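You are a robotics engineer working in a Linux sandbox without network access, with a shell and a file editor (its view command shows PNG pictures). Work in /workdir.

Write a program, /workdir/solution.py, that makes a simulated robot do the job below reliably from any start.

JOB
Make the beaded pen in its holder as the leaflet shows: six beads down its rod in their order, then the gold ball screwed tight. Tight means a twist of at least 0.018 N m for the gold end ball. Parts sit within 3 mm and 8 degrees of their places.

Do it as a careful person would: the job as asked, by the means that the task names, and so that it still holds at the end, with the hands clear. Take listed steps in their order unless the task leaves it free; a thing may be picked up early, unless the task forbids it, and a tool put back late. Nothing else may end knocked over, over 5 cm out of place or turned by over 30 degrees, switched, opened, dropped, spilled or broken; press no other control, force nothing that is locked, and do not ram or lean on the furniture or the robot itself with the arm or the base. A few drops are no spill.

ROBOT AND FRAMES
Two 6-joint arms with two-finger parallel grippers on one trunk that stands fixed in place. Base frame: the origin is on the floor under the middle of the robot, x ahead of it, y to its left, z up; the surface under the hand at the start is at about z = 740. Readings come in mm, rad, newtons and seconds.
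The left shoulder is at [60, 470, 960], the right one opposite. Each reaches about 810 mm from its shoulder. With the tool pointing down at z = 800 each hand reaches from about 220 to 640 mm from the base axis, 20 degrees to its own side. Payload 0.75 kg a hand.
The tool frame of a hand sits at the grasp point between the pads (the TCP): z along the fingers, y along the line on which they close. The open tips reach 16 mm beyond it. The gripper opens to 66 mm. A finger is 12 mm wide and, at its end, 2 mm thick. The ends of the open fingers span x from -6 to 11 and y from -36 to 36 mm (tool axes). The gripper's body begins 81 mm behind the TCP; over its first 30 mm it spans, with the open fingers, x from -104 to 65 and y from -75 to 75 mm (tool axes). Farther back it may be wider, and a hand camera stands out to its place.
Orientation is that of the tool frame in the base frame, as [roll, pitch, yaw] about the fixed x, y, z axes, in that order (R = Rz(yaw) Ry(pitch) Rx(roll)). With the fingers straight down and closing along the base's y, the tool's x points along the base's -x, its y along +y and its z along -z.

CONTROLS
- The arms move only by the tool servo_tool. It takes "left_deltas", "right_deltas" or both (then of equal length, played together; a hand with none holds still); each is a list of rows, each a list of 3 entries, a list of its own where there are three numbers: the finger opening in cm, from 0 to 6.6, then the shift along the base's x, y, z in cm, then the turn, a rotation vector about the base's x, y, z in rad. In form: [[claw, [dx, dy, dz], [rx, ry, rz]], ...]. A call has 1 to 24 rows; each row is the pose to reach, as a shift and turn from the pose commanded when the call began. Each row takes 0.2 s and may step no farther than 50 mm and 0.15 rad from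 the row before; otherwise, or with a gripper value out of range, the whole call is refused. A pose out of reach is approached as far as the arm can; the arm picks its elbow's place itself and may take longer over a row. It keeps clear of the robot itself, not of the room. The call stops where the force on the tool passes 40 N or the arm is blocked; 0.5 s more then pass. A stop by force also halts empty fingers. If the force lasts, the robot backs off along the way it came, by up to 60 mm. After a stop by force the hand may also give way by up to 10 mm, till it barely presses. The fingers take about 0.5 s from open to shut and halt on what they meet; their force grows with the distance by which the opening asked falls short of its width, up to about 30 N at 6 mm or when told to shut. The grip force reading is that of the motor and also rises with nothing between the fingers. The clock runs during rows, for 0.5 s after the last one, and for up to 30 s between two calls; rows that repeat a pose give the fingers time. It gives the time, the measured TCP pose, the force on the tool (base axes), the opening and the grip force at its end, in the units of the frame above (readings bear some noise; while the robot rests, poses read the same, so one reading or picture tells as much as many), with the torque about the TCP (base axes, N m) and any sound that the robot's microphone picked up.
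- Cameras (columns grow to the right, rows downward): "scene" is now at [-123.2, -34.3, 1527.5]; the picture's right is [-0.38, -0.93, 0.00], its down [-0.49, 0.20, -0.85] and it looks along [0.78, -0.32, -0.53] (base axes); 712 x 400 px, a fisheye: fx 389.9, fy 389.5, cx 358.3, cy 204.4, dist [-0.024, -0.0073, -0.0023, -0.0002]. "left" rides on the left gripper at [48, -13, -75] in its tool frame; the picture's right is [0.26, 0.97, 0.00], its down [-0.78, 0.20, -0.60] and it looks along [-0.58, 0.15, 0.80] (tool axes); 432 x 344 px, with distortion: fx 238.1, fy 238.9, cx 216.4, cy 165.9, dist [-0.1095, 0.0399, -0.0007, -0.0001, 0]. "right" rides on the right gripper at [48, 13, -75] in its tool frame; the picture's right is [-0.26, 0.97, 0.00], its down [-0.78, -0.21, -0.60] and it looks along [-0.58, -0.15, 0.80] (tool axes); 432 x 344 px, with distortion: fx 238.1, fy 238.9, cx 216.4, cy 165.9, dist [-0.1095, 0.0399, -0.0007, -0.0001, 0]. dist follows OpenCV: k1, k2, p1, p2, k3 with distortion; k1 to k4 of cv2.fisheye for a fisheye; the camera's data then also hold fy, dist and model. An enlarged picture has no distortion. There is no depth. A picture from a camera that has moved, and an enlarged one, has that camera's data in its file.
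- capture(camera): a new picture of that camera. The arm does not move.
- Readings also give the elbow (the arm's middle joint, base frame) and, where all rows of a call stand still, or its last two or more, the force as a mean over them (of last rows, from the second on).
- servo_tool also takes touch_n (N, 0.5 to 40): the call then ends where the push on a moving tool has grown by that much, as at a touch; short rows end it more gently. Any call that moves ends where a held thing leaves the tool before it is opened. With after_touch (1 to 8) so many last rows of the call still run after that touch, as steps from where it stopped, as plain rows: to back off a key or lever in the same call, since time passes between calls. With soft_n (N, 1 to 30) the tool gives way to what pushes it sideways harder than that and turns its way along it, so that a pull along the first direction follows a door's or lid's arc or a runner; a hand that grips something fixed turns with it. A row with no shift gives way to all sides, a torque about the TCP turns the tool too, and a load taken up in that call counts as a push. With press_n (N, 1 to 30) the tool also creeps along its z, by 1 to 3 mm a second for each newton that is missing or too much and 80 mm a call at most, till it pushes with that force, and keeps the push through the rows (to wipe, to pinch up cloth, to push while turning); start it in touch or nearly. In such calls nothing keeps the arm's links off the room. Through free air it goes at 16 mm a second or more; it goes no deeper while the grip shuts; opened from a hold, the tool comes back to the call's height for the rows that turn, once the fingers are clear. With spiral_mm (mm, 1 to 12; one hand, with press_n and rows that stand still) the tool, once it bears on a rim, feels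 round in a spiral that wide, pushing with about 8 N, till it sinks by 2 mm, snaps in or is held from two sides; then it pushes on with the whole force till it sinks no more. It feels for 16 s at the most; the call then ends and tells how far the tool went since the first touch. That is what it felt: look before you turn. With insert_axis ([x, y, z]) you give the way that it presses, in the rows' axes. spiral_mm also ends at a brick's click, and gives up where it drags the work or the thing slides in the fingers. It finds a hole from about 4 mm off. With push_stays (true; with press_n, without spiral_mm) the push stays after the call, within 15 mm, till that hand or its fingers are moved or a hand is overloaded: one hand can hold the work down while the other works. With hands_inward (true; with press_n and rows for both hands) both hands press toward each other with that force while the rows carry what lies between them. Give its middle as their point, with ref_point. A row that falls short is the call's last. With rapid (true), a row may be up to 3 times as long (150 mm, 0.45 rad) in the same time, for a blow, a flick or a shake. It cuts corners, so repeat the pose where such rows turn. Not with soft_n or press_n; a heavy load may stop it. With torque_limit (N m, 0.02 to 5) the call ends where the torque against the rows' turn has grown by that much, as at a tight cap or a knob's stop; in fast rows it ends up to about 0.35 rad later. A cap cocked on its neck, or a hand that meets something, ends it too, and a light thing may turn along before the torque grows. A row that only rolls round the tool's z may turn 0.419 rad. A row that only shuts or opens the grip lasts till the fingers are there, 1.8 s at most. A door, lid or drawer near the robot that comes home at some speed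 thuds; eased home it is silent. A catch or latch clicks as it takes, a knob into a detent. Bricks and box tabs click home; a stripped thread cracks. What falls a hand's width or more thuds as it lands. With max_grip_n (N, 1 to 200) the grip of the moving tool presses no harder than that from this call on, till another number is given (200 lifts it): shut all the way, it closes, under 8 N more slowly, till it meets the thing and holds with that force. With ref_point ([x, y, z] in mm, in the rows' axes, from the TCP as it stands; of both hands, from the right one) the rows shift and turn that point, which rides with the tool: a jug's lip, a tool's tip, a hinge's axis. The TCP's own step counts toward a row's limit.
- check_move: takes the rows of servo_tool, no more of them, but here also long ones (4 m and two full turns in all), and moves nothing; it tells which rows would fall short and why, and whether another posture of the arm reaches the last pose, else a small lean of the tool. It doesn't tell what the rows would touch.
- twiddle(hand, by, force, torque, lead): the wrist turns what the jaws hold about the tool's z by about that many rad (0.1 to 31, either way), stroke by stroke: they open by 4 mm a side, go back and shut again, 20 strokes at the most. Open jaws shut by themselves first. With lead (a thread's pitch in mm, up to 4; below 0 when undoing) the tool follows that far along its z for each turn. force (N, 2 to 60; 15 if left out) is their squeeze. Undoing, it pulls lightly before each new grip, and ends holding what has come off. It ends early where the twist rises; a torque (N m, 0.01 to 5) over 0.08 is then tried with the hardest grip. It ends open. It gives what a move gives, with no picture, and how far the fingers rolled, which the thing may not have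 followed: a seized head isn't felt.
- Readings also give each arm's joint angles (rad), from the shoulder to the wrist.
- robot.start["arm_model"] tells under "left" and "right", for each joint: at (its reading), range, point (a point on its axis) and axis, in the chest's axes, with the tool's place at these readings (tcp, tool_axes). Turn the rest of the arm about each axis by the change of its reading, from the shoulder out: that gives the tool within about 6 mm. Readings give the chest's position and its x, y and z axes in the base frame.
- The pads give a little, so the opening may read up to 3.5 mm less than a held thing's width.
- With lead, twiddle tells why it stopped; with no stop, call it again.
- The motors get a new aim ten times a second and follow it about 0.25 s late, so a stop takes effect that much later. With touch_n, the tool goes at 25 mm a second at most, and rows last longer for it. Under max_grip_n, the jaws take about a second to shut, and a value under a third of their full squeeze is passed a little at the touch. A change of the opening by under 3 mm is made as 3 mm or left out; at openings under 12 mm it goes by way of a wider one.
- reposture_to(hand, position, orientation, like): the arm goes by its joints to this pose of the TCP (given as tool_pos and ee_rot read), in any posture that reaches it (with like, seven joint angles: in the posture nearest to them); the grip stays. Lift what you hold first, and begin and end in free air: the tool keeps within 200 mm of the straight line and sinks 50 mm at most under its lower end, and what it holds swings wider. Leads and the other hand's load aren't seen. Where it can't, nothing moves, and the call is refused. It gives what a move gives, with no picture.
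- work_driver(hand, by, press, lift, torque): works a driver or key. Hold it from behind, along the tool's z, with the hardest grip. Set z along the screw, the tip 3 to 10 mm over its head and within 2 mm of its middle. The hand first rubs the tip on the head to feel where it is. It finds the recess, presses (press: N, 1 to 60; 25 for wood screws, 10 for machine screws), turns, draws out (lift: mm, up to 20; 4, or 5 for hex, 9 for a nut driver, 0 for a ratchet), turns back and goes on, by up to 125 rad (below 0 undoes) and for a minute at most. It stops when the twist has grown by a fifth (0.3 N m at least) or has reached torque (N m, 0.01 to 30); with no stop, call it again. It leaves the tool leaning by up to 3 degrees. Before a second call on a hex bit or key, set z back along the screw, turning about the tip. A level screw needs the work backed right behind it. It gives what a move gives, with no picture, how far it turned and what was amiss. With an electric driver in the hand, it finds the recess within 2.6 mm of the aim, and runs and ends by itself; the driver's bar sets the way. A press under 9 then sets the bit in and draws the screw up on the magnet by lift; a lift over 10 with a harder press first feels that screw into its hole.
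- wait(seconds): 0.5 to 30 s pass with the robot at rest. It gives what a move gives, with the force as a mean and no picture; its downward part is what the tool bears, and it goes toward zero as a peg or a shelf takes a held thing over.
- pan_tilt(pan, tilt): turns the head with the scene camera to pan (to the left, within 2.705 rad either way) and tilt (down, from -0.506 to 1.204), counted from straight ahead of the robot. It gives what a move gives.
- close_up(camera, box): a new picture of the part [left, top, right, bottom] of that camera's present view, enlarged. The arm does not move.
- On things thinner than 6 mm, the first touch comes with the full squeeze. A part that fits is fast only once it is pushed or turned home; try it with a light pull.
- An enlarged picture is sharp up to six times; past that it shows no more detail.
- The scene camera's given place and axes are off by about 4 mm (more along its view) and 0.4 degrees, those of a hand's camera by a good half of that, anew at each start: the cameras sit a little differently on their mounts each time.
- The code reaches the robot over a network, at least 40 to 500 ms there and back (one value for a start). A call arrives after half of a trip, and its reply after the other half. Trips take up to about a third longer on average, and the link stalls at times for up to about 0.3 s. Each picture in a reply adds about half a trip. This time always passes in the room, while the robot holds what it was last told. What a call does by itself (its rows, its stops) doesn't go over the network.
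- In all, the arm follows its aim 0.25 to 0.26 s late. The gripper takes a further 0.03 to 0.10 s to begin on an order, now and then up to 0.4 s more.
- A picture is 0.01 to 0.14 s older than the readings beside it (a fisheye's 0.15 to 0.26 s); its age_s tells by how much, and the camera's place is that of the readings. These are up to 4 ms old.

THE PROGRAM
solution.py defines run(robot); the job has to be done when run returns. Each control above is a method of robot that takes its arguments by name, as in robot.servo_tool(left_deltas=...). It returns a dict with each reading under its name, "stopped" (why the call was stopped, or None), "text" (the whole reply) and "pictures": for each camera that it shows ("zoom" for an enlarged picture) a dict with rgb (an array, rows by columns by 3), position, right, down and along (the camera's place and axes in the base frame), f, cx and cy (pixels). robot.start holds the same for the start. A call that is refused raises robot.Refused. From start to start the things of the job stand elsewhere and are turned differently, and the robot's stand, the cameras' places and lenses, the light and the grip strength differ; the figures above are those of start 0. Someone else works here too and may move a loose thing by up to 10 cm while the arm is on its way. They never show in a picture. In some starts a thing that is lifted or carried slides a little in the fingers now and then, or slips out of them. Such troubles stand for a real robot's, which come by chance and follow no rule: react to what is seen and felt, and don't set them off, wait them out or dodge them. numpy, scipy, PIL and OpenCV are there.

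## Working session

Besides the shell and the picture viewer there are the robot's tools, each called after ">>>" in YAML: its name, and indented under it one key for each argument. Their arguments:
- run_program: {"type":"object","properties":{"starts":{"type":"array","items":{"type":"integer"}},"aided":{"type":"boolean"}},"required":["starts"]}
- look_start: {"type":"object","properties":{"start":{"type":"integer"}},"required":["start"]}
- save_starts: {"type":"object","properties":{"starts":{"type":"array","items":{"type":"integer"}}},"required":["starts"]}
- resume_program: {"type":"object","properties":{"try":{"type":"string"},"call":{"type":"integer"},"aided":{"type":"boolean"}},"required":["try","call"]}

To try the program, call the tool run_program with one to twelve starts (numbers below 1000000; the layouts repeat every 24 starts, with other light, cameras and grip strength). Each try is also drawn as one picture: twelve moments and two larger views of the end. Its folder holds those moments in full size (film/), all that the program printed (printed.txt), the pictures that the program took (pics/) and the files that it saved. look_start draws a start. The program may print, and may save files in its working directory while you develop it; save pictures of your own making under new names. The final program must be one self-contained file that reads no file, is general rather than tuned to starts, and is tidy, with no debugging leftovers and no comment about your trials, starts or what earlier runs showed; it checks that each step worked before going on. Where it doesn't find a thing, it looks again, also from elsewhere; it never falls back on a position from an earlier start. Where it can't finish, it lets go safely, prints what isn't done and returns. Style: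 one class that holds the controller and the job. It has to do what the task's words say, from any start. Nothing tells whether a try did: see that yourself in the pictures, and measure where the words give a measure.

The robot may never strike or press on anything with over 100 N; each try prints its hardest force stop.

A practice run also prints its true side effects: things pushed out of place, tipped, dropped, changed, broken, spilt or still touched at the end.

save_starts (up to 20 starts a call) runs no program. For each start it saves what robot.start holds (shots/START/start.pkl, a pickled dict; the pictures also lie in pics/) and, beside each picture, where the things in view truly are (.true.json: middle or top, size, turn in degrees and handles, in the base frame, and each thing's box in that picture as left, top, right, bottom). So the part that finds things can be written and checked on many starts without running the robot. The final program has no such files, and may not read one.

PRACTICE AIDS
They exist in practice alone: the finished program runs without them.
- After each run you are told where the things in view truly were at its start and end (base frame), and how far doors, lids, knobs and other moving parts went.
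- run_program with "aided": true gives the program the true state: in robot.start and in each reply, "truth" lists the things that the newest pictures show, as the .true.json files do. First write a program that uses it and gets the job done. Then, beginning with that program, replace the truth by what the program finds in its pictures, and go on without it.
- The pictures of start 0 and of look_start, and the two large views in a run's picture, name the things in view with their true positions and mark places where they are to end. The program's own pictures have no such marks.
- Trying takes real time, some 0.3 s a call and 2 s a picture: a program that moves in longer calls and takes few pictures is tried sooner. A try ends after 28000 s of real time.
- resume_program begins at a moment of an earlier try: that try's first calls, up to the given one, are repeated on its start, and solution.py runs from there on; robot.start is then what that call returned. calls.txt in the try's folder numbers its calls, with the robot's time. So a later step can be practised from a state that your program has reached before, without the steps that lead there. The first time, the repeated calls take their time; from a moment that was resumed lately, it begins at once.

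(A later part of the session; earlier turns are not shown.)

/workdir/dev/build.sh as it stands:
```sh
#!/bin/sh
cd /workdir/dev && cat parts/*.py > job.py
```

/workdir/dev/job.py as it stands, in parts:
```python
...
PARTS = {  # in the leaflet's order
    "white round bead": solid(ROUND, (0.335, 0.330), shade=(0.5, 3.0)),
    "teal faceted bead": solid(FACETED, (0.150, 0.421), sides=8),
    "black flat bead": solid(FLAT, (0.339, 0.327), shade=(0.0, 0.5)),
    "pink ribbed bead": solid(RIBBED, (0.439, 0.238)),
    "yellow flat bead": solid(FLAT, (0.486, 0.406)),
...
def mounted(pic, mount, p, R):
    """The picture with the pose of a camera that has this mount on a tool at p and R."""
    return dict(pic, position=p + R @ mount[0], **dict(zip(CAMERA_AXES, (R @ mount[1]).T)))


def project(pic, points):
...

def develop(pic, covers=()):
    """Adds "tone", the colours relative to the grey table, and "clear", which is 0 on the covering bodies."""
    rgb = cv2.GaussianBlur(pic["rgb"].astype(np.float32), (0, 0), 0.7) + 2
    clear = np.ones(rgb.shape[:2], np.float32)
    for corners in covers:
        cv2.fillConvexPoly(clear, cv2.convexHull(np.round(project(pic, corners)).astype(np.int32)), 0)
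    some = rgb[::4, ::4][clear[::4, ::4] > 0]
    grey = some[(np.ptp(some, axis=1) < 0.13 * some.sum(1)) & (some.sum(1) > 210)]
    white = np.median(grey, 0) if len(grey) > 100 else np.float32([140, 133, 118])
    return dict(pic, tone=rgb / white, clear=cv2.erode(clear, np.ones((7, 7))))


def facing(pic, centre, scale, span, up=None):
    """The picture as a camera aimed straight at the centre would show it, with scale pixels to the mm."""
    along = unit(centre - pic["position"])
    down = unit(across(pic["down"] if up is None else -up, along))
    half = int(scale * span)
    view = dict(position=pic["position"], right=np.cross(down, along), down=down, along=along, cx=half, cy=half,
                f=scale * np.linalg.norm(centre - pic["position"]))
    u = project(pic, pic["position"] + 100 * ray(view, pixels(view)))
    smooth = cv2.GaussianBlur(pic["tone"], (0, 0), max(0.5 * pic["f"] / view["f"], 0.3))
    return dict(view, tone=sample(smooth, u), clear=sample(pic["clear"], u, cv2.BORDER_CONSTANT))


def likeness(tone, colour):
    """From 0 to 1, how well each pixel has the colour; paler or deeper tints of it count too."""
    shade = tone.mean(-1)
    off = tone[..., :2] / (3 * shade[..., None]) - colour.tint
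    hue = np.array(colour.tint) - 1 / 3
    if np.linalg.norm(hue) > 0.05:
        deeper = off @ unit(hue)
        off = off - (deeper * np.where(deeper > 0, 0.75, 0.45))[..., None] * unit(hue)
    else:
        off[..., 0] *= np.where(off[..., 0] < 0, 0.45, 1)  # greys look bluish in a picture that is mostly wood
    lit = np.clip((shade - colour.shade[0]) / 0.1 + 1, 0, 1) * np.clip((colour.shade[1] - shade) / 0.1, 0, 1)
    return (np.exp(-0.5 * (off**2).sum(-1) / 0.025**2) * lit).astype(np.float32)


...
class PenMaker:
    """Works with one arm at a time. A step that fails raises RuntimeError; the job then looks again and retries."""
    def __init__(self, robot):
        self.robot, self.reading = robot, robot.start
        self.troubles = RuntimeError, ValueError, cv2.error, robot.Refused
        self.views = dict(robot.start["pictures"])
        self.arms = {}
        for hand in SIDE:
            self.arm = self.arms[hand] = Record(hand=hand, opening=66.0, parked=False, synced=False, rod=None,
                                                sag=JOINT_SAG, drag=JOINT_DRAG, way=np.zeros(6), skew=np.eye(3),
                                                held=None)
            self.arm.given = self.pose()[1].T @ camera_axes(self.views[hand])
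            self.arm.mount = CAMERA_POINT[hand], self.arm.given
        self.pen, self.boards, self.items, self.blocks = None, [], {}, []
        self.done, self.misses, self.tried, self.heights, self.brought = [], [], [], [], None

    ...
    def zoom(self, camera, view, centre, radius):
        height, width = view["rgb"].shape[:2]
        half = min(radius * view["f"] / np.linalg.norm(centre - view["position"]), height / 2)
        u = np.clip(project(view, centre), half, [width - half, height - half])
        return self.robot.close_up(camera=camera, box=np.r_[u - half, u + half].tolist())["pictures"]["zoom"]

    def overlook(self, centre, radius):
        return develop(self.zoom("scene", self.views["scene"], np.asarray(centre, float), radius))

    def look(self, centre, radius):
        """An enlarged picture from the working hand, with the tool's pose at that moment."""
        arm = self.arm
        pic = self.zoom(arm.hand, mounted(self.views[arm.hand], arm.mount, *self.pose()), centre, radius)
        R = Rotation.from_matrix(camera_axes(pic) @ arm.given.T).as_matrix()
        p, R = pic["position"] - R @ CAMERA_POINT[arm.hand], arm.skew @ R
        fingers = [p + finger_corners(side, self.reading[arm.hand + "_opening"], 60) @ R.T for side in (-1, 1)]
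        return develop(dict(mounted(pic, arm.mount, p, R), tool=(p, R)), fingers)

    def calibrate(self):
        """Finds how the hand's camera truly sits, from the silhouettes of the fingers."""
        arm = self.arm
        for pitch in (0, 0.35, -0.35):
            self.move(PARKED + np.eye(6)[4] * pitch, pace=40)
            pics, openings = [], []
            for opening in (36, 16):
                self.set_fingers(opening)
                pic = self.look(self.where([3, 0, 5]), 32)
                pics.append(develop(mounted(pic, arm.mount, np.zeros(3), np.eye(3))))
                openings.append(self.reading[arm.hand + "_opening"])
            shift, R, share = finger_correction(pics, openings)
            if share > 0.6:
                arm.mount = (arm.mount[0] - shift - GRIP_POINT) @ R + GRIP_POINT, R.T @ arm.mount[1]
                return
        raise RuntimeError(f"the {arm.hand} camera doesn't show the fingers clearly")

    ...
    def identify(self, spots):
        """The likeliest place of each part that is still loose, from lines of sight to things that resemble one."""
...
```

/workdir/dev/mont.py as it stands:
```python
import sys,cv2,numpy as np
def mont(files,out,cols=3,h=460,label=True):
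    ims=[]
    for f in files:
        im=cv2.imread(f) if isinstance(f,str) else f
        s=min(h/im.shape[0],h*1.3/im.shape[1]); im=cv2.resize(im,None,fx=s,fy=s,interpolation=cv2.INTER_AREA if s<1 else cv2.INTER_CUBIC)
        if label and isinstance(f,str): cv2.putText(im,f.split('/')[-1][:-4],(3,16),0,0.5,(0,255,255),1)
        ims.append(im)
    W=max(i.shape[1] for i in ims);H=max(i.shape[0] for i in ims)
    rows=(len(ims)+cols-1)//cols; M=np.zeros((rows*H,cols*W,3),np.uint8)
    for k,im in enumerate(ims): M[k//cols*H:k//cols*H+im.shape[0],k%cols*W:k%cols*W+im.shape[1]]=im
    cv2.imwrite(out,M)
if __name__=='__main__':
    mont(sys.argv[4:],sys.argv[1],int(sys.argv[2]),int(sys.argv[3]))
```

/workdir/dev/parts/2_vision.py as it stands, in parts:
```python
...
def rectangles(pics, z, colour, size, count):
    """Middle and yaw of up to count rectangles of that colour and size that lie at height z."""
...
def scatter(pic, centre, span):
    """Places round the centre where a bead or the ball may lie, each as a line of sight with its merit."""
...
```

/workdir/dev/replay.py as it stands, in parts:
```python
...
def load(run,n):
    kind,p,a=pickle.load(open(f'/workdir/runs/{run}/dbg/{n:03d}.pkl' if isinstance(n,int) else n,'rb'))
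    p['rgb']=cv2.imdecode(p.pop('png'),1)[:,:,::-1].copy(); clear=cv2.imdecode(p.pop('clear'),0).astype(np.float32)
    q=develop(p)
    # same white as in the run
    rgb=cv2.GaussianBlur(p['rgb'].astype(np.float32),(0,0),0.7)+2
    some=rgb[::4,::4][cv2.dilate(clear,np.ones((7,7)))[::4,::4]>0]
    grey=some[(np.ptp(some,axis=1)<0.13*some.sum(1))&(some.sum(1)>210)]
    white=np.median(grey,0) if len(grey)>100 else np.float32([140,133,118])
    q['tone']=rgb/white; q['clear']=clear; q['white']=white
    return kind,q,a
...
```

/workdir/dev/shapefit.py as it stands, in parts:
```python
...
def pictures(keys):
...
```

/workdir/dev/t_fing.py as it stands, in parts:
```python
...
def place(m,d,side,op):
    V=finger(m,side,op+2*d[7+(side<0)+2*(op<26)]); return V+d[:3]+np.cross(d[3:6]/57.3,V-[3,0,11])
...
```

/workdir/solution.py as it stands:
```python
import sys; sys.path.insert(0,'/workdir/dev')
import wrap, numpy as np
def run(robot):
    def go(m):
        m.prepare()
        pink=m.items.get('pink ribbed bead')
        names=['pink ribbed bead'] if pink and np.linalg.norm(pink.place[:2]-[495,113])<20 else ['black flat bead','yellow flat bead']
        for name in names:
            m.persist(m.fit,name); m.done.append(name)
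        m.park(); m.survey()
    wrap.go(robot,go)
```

```bash
cd /workdir && python - <<'E'
p='dev/parts/2_vision.py'
s=open(p).read()
old=s[s.index("def develop(pic"):s.index("def facing(")]
new='''def develop(pic, whites, covers=()):
    """Adds "tone", the colours relative to the grey table, and "clear", which is 0 on the covering bodies.

    whites collects the table's colour over that camera's pictures, since a single one may show nothing but wood.
    """
    rgb = cv2.GaussianBlur(pic["rgb"].astype(np.float32), (0, 0), 0.7) + 2
    clear = np.ones(rgb.shape[:2], np.float32)
    for corners in covers:
        cv2.fillConvexPoly(clear, cv2.convexHull(np.round(project(pic, corners)).astype(np.int32)), 0)
    some = rgb[::4, ::4][clear[::4, ::4] > 0]
    grey = some[(np.ptp(some, axis=1) < 0.13 * some.sum(1)) & (some.sum(1) > 210)]
    if len(grey) > 100 or not whites:
        whites.append(np.median(grey if len(grey) > 100 else some, 0))
    white = np.median([colour / colour.sum() for colour in whites], 0) * whites[-1].sum()
    return dict(pic, tone=rgb / white, clear=cv2.erode(clear, np.ones((7, 7))))


'''
s=s.replace(old,new)
open(p,'w').write(s)
p='dev/parts/3_job.py'
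s=open(p).read()
s=s.replace('''        self.arms = {}
''','''        self.whites = {camera: [] for camera in self.views}
        self.arms = {}
''',1)
s=s.replace('''np.asarray(centre, float), radius))''','''np.asarray(centre, float), radius), self.whites["scene"])''')
s=s.replace('''tool=(p, R)), fingers)''','''tool=(p, R)), self.whites[arm.hand], fingers)''')
s=s.replace('''develop(mounted(pic, arm.mount, np.zeros(3), np.eye(3)))''','''develop(mounted(pic, arm.mount, np.zeros(3), np.eye(3)), [])''')
open(p,'w').write(s)
p='dev/replay.py'
s=open(p).read()
s=s.replace("q=develop(p)","q=develop(p,[])")
open(p,'w').write(s)
E
sh dev/build.sh; awk 'length>120' dev/job.py; grep -n "develop(" dev/job.py
sed 's/^    else:\n        off\[..., 0\]//' dev/job.py > dev/job_nohack.py
python - <<'E'
s=open('/workdir/dev/job.py').read()
a=s.index("    else:\n        off[..., 0] *="); b=s.index("    lit = np.clip")
open('/workdir/dev/job_nohack.py','w').write(s[:a]+s[b:])
E
cat > dev/bench_white.py <<'E'
import sys,time,collections; sys.path.insert(0,'/workdir/dev')
from replay import *
import job_nohack as nh
out=pickle.load(open('/tmp/whites.pkl','rb')); part=int(sys.argv[1]); seen=collections.defaultdict(list); rows=[]
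for i,(run,n,kind,hand,white,cnt,name) in enumerate(out):
    L=seen[run,hand]
    if cnt>100 or not L: L.append(white)
    new=np.median([c/c.sum() for c in L],0)*L[-1].sum()
    dev=np.linalg.norm((new/new.sum()-white/white.sum())[:2])
    grey=name[:4] in('whit','blac')
    if kind not in('track','recog') or i%2!=part or not(dev>0.005 or grey and i%6<2): continue
    kind,p,a=load(run,n); q=dict(p,tone=(p['tone']*p['white']/new).astype(np.float32))
    f=lambda m,p:getattr(m,{'recog':'recognise'}.get(kind,kind))(p,m.PARTS[a[0]],a[1],*a[2],**a[3])
    r=[f(job,p),f(job,q),f(nh,q) if grey else None]
    if not grey: r[2]=r[1]
    sc=[x.score if x else 0 for x in r]; rows.append((dev,grey,*sc))
    if np.ptp(sc)>0.1 or any(x and r[0] and np.linalg.norm(x.centre-r[0].centre)>3 for x in r): print(run,n,kind,name[:4],f'{dev*1000:.0f}',np.round(sc,2),[round(float(np.linalg.norm(x.centre-a[1])),1) if x else None for x in r],flush=True)
rows=np.array(rows); print(len(rows),'dev',rows[rows[:,0]>.005,2:].mean(0),'grey',rows[rows[:,1]>0,2:].mean(0))
E
export OMP_NUM_THREADS=1 OPENBLAS_NUM_THREADS=1; (python dev/bench_white.py 0 > /tmp/b0.txt 2>&1 & python dev/bench_white.py 1 > /tmp/b1.txt 2>&1; wait); cat /tmp/b0.txt /tmp/b1.txt
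```

```text
279:def develop(pic, whites, covers=()):
854:        return develop(self.zoom("scene", self.views["scene"], np.asarray(centre, float), radius), self.whites["scene"])
863:        return develop(dict(mounted(pic, arm.mount, p, R), tool=(p, R)), self.whites[arm.hand], fingers)
874:                pics.append(develop(mounted(pic, arm.mount, np.zeros(3), np.eye(3)), []))
042_start142 11 recog pink 52 [0.   0.72 0.72] [None, 7.7, 7.7]
042_start142 13 track pink 54 [0.   0.71 0.71] [None, 1.3, 1.3]
042_start142 15 recog pink 51 [0.   0.71 0.71] [None, 7.7, 7.7]
042_start142 17 track pink 29 [0.   0.65 0.65] [None, 1.5, 1.5]
042_start142 19 recog pink 23 [0.   0.65 0.65] [None, 7.8, 7.8]
042_start142 21 track pink 25 [0.   0.65 0.65] [None, 1.6, 1.6]
042_start142 23 recog pink 22 [0.  0.6 0.6] [None, 11.8, 11.8]
042_start142 25 recog pink 22 [0.   0.67 0.67] [None, 7.9, 7.9]
042_start142 27 track pink 25 [0.   0.65 0.65] [None, 1.5, 1.5]
042_start142 29 recog pink 22 [0.   0.59 0.59] [None, 11.6, 11.6]
042_start142 31 track pink 24 [0.   0.57 0.57] [None, 1.4, 1.4]
042_start142 33 recog pink 22 [0.   0.64 0.64] [None, 7.7, 7.7]
042_start142 35 track pink 24 [0.   0.65 0.65] [None, 1.2, 1.2]
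042_start142 37 recog pink 22 [0.   0.63 0.63] [None, 8.1, 8.1]
042_start142 39 recog pink 13 [0.45 0.72 0.72] [2.5, 2.6, 2.6]
042_start142 51 recog pink 14 [0.53 0.76 0.76] [0.7, 0.7, 0.7]
236 dev [0.71 0.78 0.78] grey [0.75 0.75 0.75]
038_start118 2 track pink 20 [0.   0.46 0.46] [None, 2.5, 2.5]
042_start142 22 recog pink 22 [0.56 0.7  0.7 ] [6.3, 6.1, 6.1]
042_start142 40 track pink 20 [0.37 0.7  0.7 ] [1.5, 1.5, 1.5]
042_start142 50 track pink 14 [0.52 0.76 0.76] [0.7, 0.7, 0.7]
249 dev [0.77 0.78 0.78] grey [0.74 0.73 0.73]
```

```bash
cd /workdir && python - <<'E'
p='dev/parts/2_vision.py'
s=open(p).read()
s=s.replace('''    white = np.median([colour / colour.sum() for colour in whites], 0) * whites[-1].sum()
''','''    tints = sorted((colour / colour.sum() for colour in whites), key=lambda tint: tint[0] - tint[2])
    white = tints[len(tints) // 4] * whites[-1].sum()
''')
s=s.replace('''    whites collects the table's colour over that camera's pictures, since a single one may show nothing but wood.
''','''    whites collects the table's colour over that camera's pictures. Pale wood may pass for it, so a cool one is used.
''')
a=s.index("    else:\n        off[..., 0] *="); b=s.index("    lit = np.clip")
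s=s[:a]+s[b:]
open(p,'w').write(s)
p='dev/parts/3_job.py'
s=open(p).read()
s=s.replace('''        return develop(self.zoom("scene", self.views["scene"], np.asarray(centre, float), radius), self.whites["scene"])''','''        pic = self.zoom("scene", self.views["scene"], np.asarray(centre, float), radius)
        return develop(pic, self.whites["scene"])''')
open(p,'w').write(s)
p='dev/bench_white.py'
s=open(p).read()
s=s.replace("import job_nohack as nh","import job_041 as old")
s=s.replace("new=np.median([c/c.sum() for c in L],0)*L[-1].sum()","T=sorted((c/c.sum() for c in L),key=lambda t:t[0]-t[2]); new=T[len(T)//4]*L[-1].sum()")
s=s.replace("r=[f(job,p),f(job,q),f(nh,q) if grey else None]\n    if not grey: r[2]=r[1]","r=[f(old,p),f(job,q)]")
s=s.replace("grey and i%6<2","grey or i%10<2")
open(p,'w').write(s)
E
sh dev/build.sh; awk 'length>120' dev/job.py
export OMP_NUM_THREADS=1 OPENBLAS_NUM_THREADS=1; (python dev/bench_white.py 0 > /tmp/b0.txt 2>&1 & python dev/bench_white.py 1 > /tmp/b1.txt 2>&1; wait); cat /tmp/b0.txt /tmp/b1.txt | grep -v 042_start142; grep -c 042_start142 /tmp/b0.txt /tmp/b1.txt; grep 042_start142 /tmp/b0.txt | tail -8
```

```text
1001 dev [0.73 0.78] grey [0.71 0.71]
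032_start63 8 recog whit 2 [0.   0.43] [None, 7.9]
032_start66 29 track blac 3 [0.74 0.88] [1.4, 1.7]
038_start118 2 track pink 39 [0.   0.48] [None, 2.5]
040_start20 41 recog blac 1 [0.88 0.73] [0.1, 0.9]
1041 dev [0.77 0.77] grey [0.71 0.71]
/tmp/b0.txt:16
/tmp/b1.txt:2
042_start142 27 track pink 52 [0.  0.7] [None, 1.6]
042_start142 29 recog pink 49 [0.   0.65] [None, 11.6]
042_start142 31 track pink 46 [0.   0.61] [None, 1.4]
042_start142 33 recog pink 45 [0.  0.7] [None, 7.8]
042_start142 35 track pink 37 [0.   0.67] [None, 1.2]
042_start142 37 recog pink 42 [0.   0.68] [None, 8.1]
042_start142 39 recog pink 27 [0.45 0.74] [2.5, 2.6]
042_start142 51 recog pink 24 [0.53 0.77] [0.7, 0.7]
```

```bash
cd /workdir
grep -nE "#(7|8|9|10) " runs/032_start63/log.txt | cut -c1-200; grep -n "def scatter" -A22 dev/parts/2_vision.py
cat > /tmp/s.py <<'E'
import sys,json,glob; sys.path.insert(0,'/workdir/dev')
import numpy as np,cv2,job,job_041 as old
worst=0
for run in sorted(glob.glob('/workdir/runs/041_start*')):
    fs=[f for f in sorted(glob.glob(run+'/pics/*_zoom.png')) if int(f[-12:-9])<24 and cv2.imread(f).shape[0]==712]
    pics=[dict({k:np.array(v,float) if isinstance(v,list) else v for k,v in json.load(open(f[:-3]+'json')).items()},rgb=cv2.imread(f)[:,:,::-1].copy()) for f in fs]
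    res=[]
    for m in (old,job):
        W=[]; dv=(lambda p:m.develop(p)) if m is old else (lambda p:m.develop(p,W))
        t=[dv(p) for p in pics]
        pm=m.PenMaker.__new__(m.PenMaker); pm.done=[]; pm.misses=[]
        pm.pen=m.rectangles(t[:2],m.TABLE+5,m.HOLDER,m.PLATE_SIZE,1)[0]
        pm.boards=m.rectangles(t[2:4],m.BOARD_TOP,m.WOOD,m.BOARD_SIZE,2)
        res.append((pm.pen.middle,len(pm.boards),pm.identify([s for p,c in zip(t[2:4],m.TILES) for s in m.scatter(p,c,290)])))
    (p0,b0,i0),(p1,b1,i1)=res
    print(run[-3:],np.round(np.linalg.norm(p0-p1),1),b0,b1,len(i0),len(i1),'max move',round(max(np.linalg.norm(i0[n].place-i1[n].place) for n in i0 if n in i1),1),'merit',np.round([min(i1[n].merit-i0[n].merit for n in i0 if n in i1),min(i.merit for i in i1.values())],2))
E
python /tmp/s.py; python dev/mont.py /tmp/m.png 3 300 $(ls runs/032_start63/dbg/00[789]_*.jpg)
```

```text
40:  44   74.5    track #7 whit NONE
53:  51   92.5   recog #8 whit NONE
54:  52   92.5   recog #9 whit d=[-6.6 -2.6 -3.0] tool=[21.2 -3.2 64.2] axis=[3.3 -1.5]+ sc=0.46 hole=0.57 0.9s
57:  54   96.8    track #10 whit d=[0.1 0.1 1.9] tool=[9.1 -2.1 26.7] axis=[0.5 0.4]+ sc=0.41 hole=0.71 0.1s
423:def scatter(pic, centre, span):
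424-    """Places round the centre where a bead or the ball may lie, each as a line of sight with its merit."""
425-    scale = 1.3
426-    view = facing(pic, centre, scale, span)
427-    field, sights = grain(view, 0.008), ray(view, pixels(view))
428-    radii = 7 * 1.06 ** np.arange(20)
429-    rings = np.array([match(field, CIRCLE * r, CIRCLE, 1 / 90) for r in radii])
430-    rings = np.maximum(rings, np.maximum(np.roll(rings, 1, 0), np.roll(rings, -1, 0)))
431-    places = at_height(view["position"], sights, BOARD_TOP)
432-    on_table = (places[..., 0] > 250) & (places[..., 0] < 730) & (sights[..., 2] < 0)
433-    pixels_per_mm = view["f"] / np.linalg.norm(places - view["position"], axis=2)
434-    found = []
435-    for name, part in {**PARTS, **SPARES}.items():
436-        index = np.clip(np.round(np.log(part.size * pixels_per_mm / 7) / np.log(1.06)), 1, 18).astype(int)
437-        like = cv2.blur(likeness(view["tone"], part) * view["clear"], (int(1.3 * scale * part.size),) * 2)
438-        merit = np.take_along_axis(rings, index[None], 0)[0] * like * on_table
439-        peaks = np.argwhere((merit > 0.25) & (merit == cv2.dilate(merit, np.ones((21, 21)))))
440-        found += [Record(merit=merit[i, j], name=name, origin=view["position"], sight=sights[i, j]) for i, j in peaks]
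441-    return found
204 0.0 2 2 10 10 max move 0.9 merit [-0.02  0.64]
205 0.0 2 2 10 10 max move 0.0 merit [-0.01  0.57]
206 0.0 2 2 10 10 max move 0.0 merit [-0.02  0.52]
207 0.0 2 2 10 10 max move 0.0 merit [-0.01  0.52]
208 0.0 2 2 10 10 max move 185.3 merit [-0.06  0.2 ]
209 0.0 2 2 10 10 max move 0.0 merit [-0.03  0.63]
210 0.0 2 2 10 10 max move 0.7 merit [-0.02  0.64]
211 0.0 2 2 10 10 max move 0.0 merit [-0.02  0.63]
212 0.0 2 2 10 10 max move 0.0 merit [-0.01  0.56]
213 0.0 2 2 10 10 max move 0.0 merit [-0.02  0.63]
214 0.0 2 2 10 10 max move 0.0 merit [-0.03  0.61]
215 0.0 2 2 10 10 max move 0.0 merit [-0.03  0.44]
```

View /tmp/m.png

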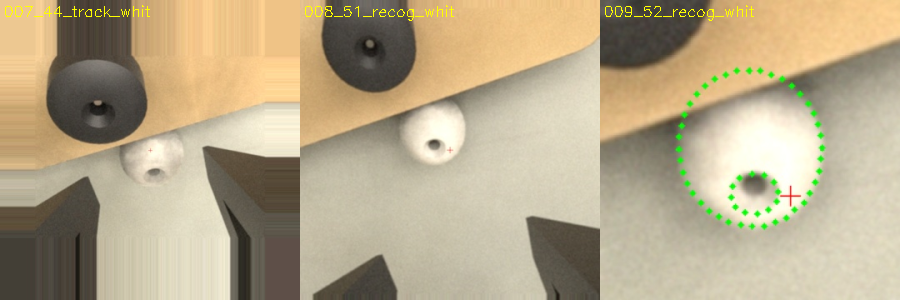

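```bash
cd /workdir && sed -e "s#041_start\*#041_start208#" /tmp/s.py > /tmp/s2.py && cat >> /tmp/s2.py <<'E'
    for n in i0: print(n,i0[n].place.round(),round(i0[n].merit,2),i1[n].place.round(),round(i1[n].merit,2))
    cv2.imwrite('/tmp/m.png',np.hstack([p['rgb'][:,:,::-1] for p in pics[2:4]]))
E
python /tmp/s2.py
```

```text
208 0.0 2 2 10 10 max move 185.3 merit [-0.06  0.2 ]
black flat bead [424. -21. 763.] 0.78 [425. -21. 763.] 0.76
blue faceted bead [557. 358. 766.] 0.77 [557. 358. 766.] 0.77
red round bead [335. -66. 766.] 0.74 [335. -66. 766.] 0.74
green ribbed bead [398. -69. 769.] 0.74 [398. -69. 769.] 0.74
purple round bead [605. 438. 748.] 0.73 [605. 438. 748.] 0.73
yellow flat bead [388.  30. 763.] 0.72 [388.  30. 763.] 0.71
pink ribbed bead [449. 482. 750.] 0.71 [449. 482. 750.] 0.71
teal faceted bead [540. 233. 748.] 0.69 [540. 233. 748.] 0.69
gold end ball [441.  98. 748.] 0.56 [441.  98. 748.] 0.56
white round bead [709.  78. 748.] 0.25 [547. 167. 749.] 0.2
```

View /tmp/m.png

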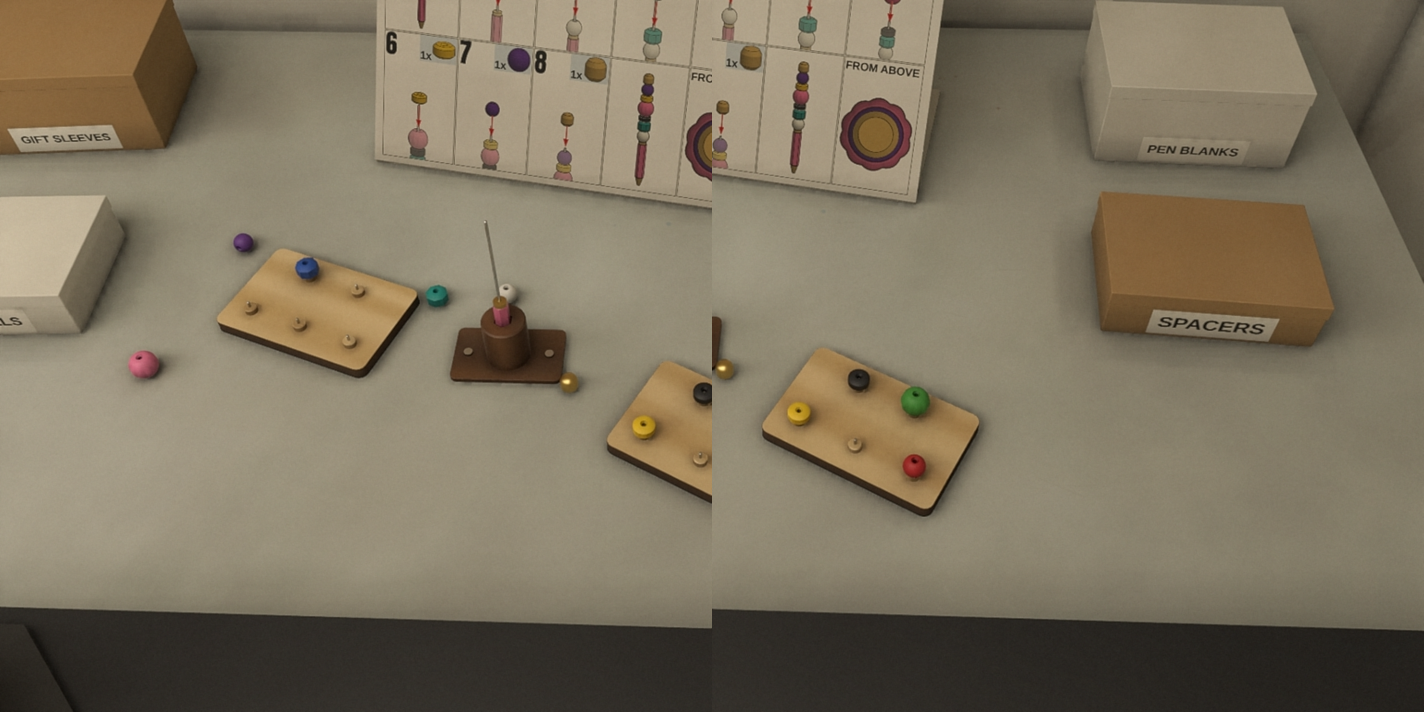

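```bash
cd /workdir && python - <<'E'
import glob,cv2,sys,numpy as np
sys.path.insert(0,'dev')
from mont import mont
ims=[]
for s in (212,213,214,215):
    fs=[f for f in sorted(glob.glob(f'runs/041_start{s}/pics/*_zoom.png')) if int(f[-12:-9])<24 and cv2.imread(f).shape[0]==712]
    im=np.hstack([cv2.imread(fs[2])[:250,250:],cv2.imread(fs[3])[:250,:400]])
    cv2.putText(im,str(s),(3,20),0,0.7,(0,0,255),2); ims.append(im)
cv2.imwrite('/tmp/m.png',cv2.resize(np.vstack(ims),None,fx=1.3,fy=1.3,interpolation=cv2.INTER_CUBIC))
E
sh dev/build.sh; cp dev/job.py solution.py; cp dev/job.py dev/job_043.py; python -m pyflakes solution.py 2>/dev/null; python -c "import ast;ast.parse(open('solution.py').read())"; awk 'length>120' solution.py; diff dev/job_041.py solution.py
```

```text
279,280c279,283
< def develop(pic, covers=()):
<     """Adds "tone", the colours relative to the grey table, and "clear", which is 0 on the covering bodies."""
---
> def develop(pic, whites, covers=()):
>     """Adds "tone", the colours relative to the grey table, and "clear", which is 0 on the covering bodies.
> 
>     whites collects the table's colour over that camera's pictures. Pale wood may pass for it, so a cool one is used.
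>     """
287c290,293
<     white = np.median(grey, 0) if len(grey) > 100 else np.float32([140, 133, 118])
---
>     if len(grey) > 100 or not whites:
>         whites.append(np.median(grey if len(grey) > 100 else some, 0))
>     tints = sorted((colour / colour.sum() for colour in whites), key=lambda tint: tint[0] - tint[2])
>     white = tints[len(tints) // 4] * whites[-1].sum()
311,312d316
<     else:
<         off[..., 0] *= np.where(off[..., 0] < 0, 0.45, 1)  # greys look bluish in a picture that is mostly wood
685a690
>         self.whites = {camera: [] for camera in self.views}
767,768c772,773
<     def lower(self, point, top, R, depths):
<         """Lowers a point of the tool to one depth below top after the other, till it bears on something."""
---
>     def lower(self, point, top, R, depths, give=5):
>         """Lowers a point of the tool to one depth below top after the other, till the arm gives by so many mm."""
771c776
<             if depth - (top - self.where(point))[2] > 5:
---
>             if depth - (top - self.where(point))[2] > give:
848c853,854
<         return develop(self.zoom("scene", self.views["scene"], np.asarray(centre, float), radius))
---
>         pic = self.zoom("scene", self.views["scene"], np.asarray(centre, float), radius)
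>         return develop(pic, self.whites["scene"])
857c863
<         return develop(dict(mounted(pic, arm.mount, p, R), tool=(p, R)), fingers)
---
>         return develop(dict(mounted(pic, arm.mount, p, R), tool=(p, R)), self.whites[arm.hand], fingers)
868c874
<                 pics.append(develop(mounted(pic, arm.mount, np.zeros(3), np.eye(3))))
---
>                 pics.append(develop(mounted(pic, arm.mount, np.zeros(3), np.eye(3)), []))
1079,1082c1085
<         """Lifts the held part. If its board comes along, it is jammed on a peg, and is put back.
< 
<         The open fingers then bear on the board round it while it works loose.
<         """
---
>         """Lifts the held part; off a board it goes little by little, to see whether the board comes along."""
1085,1094c1088,1101
<         for rise in (10, 40):
<             self.move(self.solve(np.zeros(3), p + rise * UP, R), pace=rise / 2)
<         if on_board:
<             stayed, followed = board_misfits(before, self.look(self.where(GRIP_POINT), 70), self.arm.held)
<             if stayed > 1.5 * followed + 150:
<                 self.lower(np.zeros(3), p, R, (-10, 0, 4))
<                 self.let_go()
<                 self.lower(np.zeros(3), p, R, range(6, 30, 3))
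<                 self.reading = self.robot.wait(seconds=30)
<                 raise RuntimeError("the part was jammed on a peg")
---
>         for rise in (10, 17, 26, 40) if on_board else (10, 40):
>             self.move(self.solve(np.zeros(3), p + rise * UP, R), pace=rise / 2, free=not on_board)
>             if on_board:
>                 stayed, followed = board_misfits(before, self.look(self.where(GRIP_POINT), 70), self.arm.held)
>                 if stayed > 1.5 * followed + 150:
>                     self.unjam(p, R)
>                     raise RuntimeError("the part was jammed on a peg")
> 
>     def unjam(self, p, R):
>         """Puts the part back with its board. The open fingers then bear on the board while the part works loose."""
>         self.lower(np.zeros(3), p, R, (-4, 0, 3, 6), give=8)
>         self.let_go()
>         self.lower(np.zeros(3), p, R, range(6, 34, 4), give=8)
>         self.reading = self.robot.wait(seconds=30)
```

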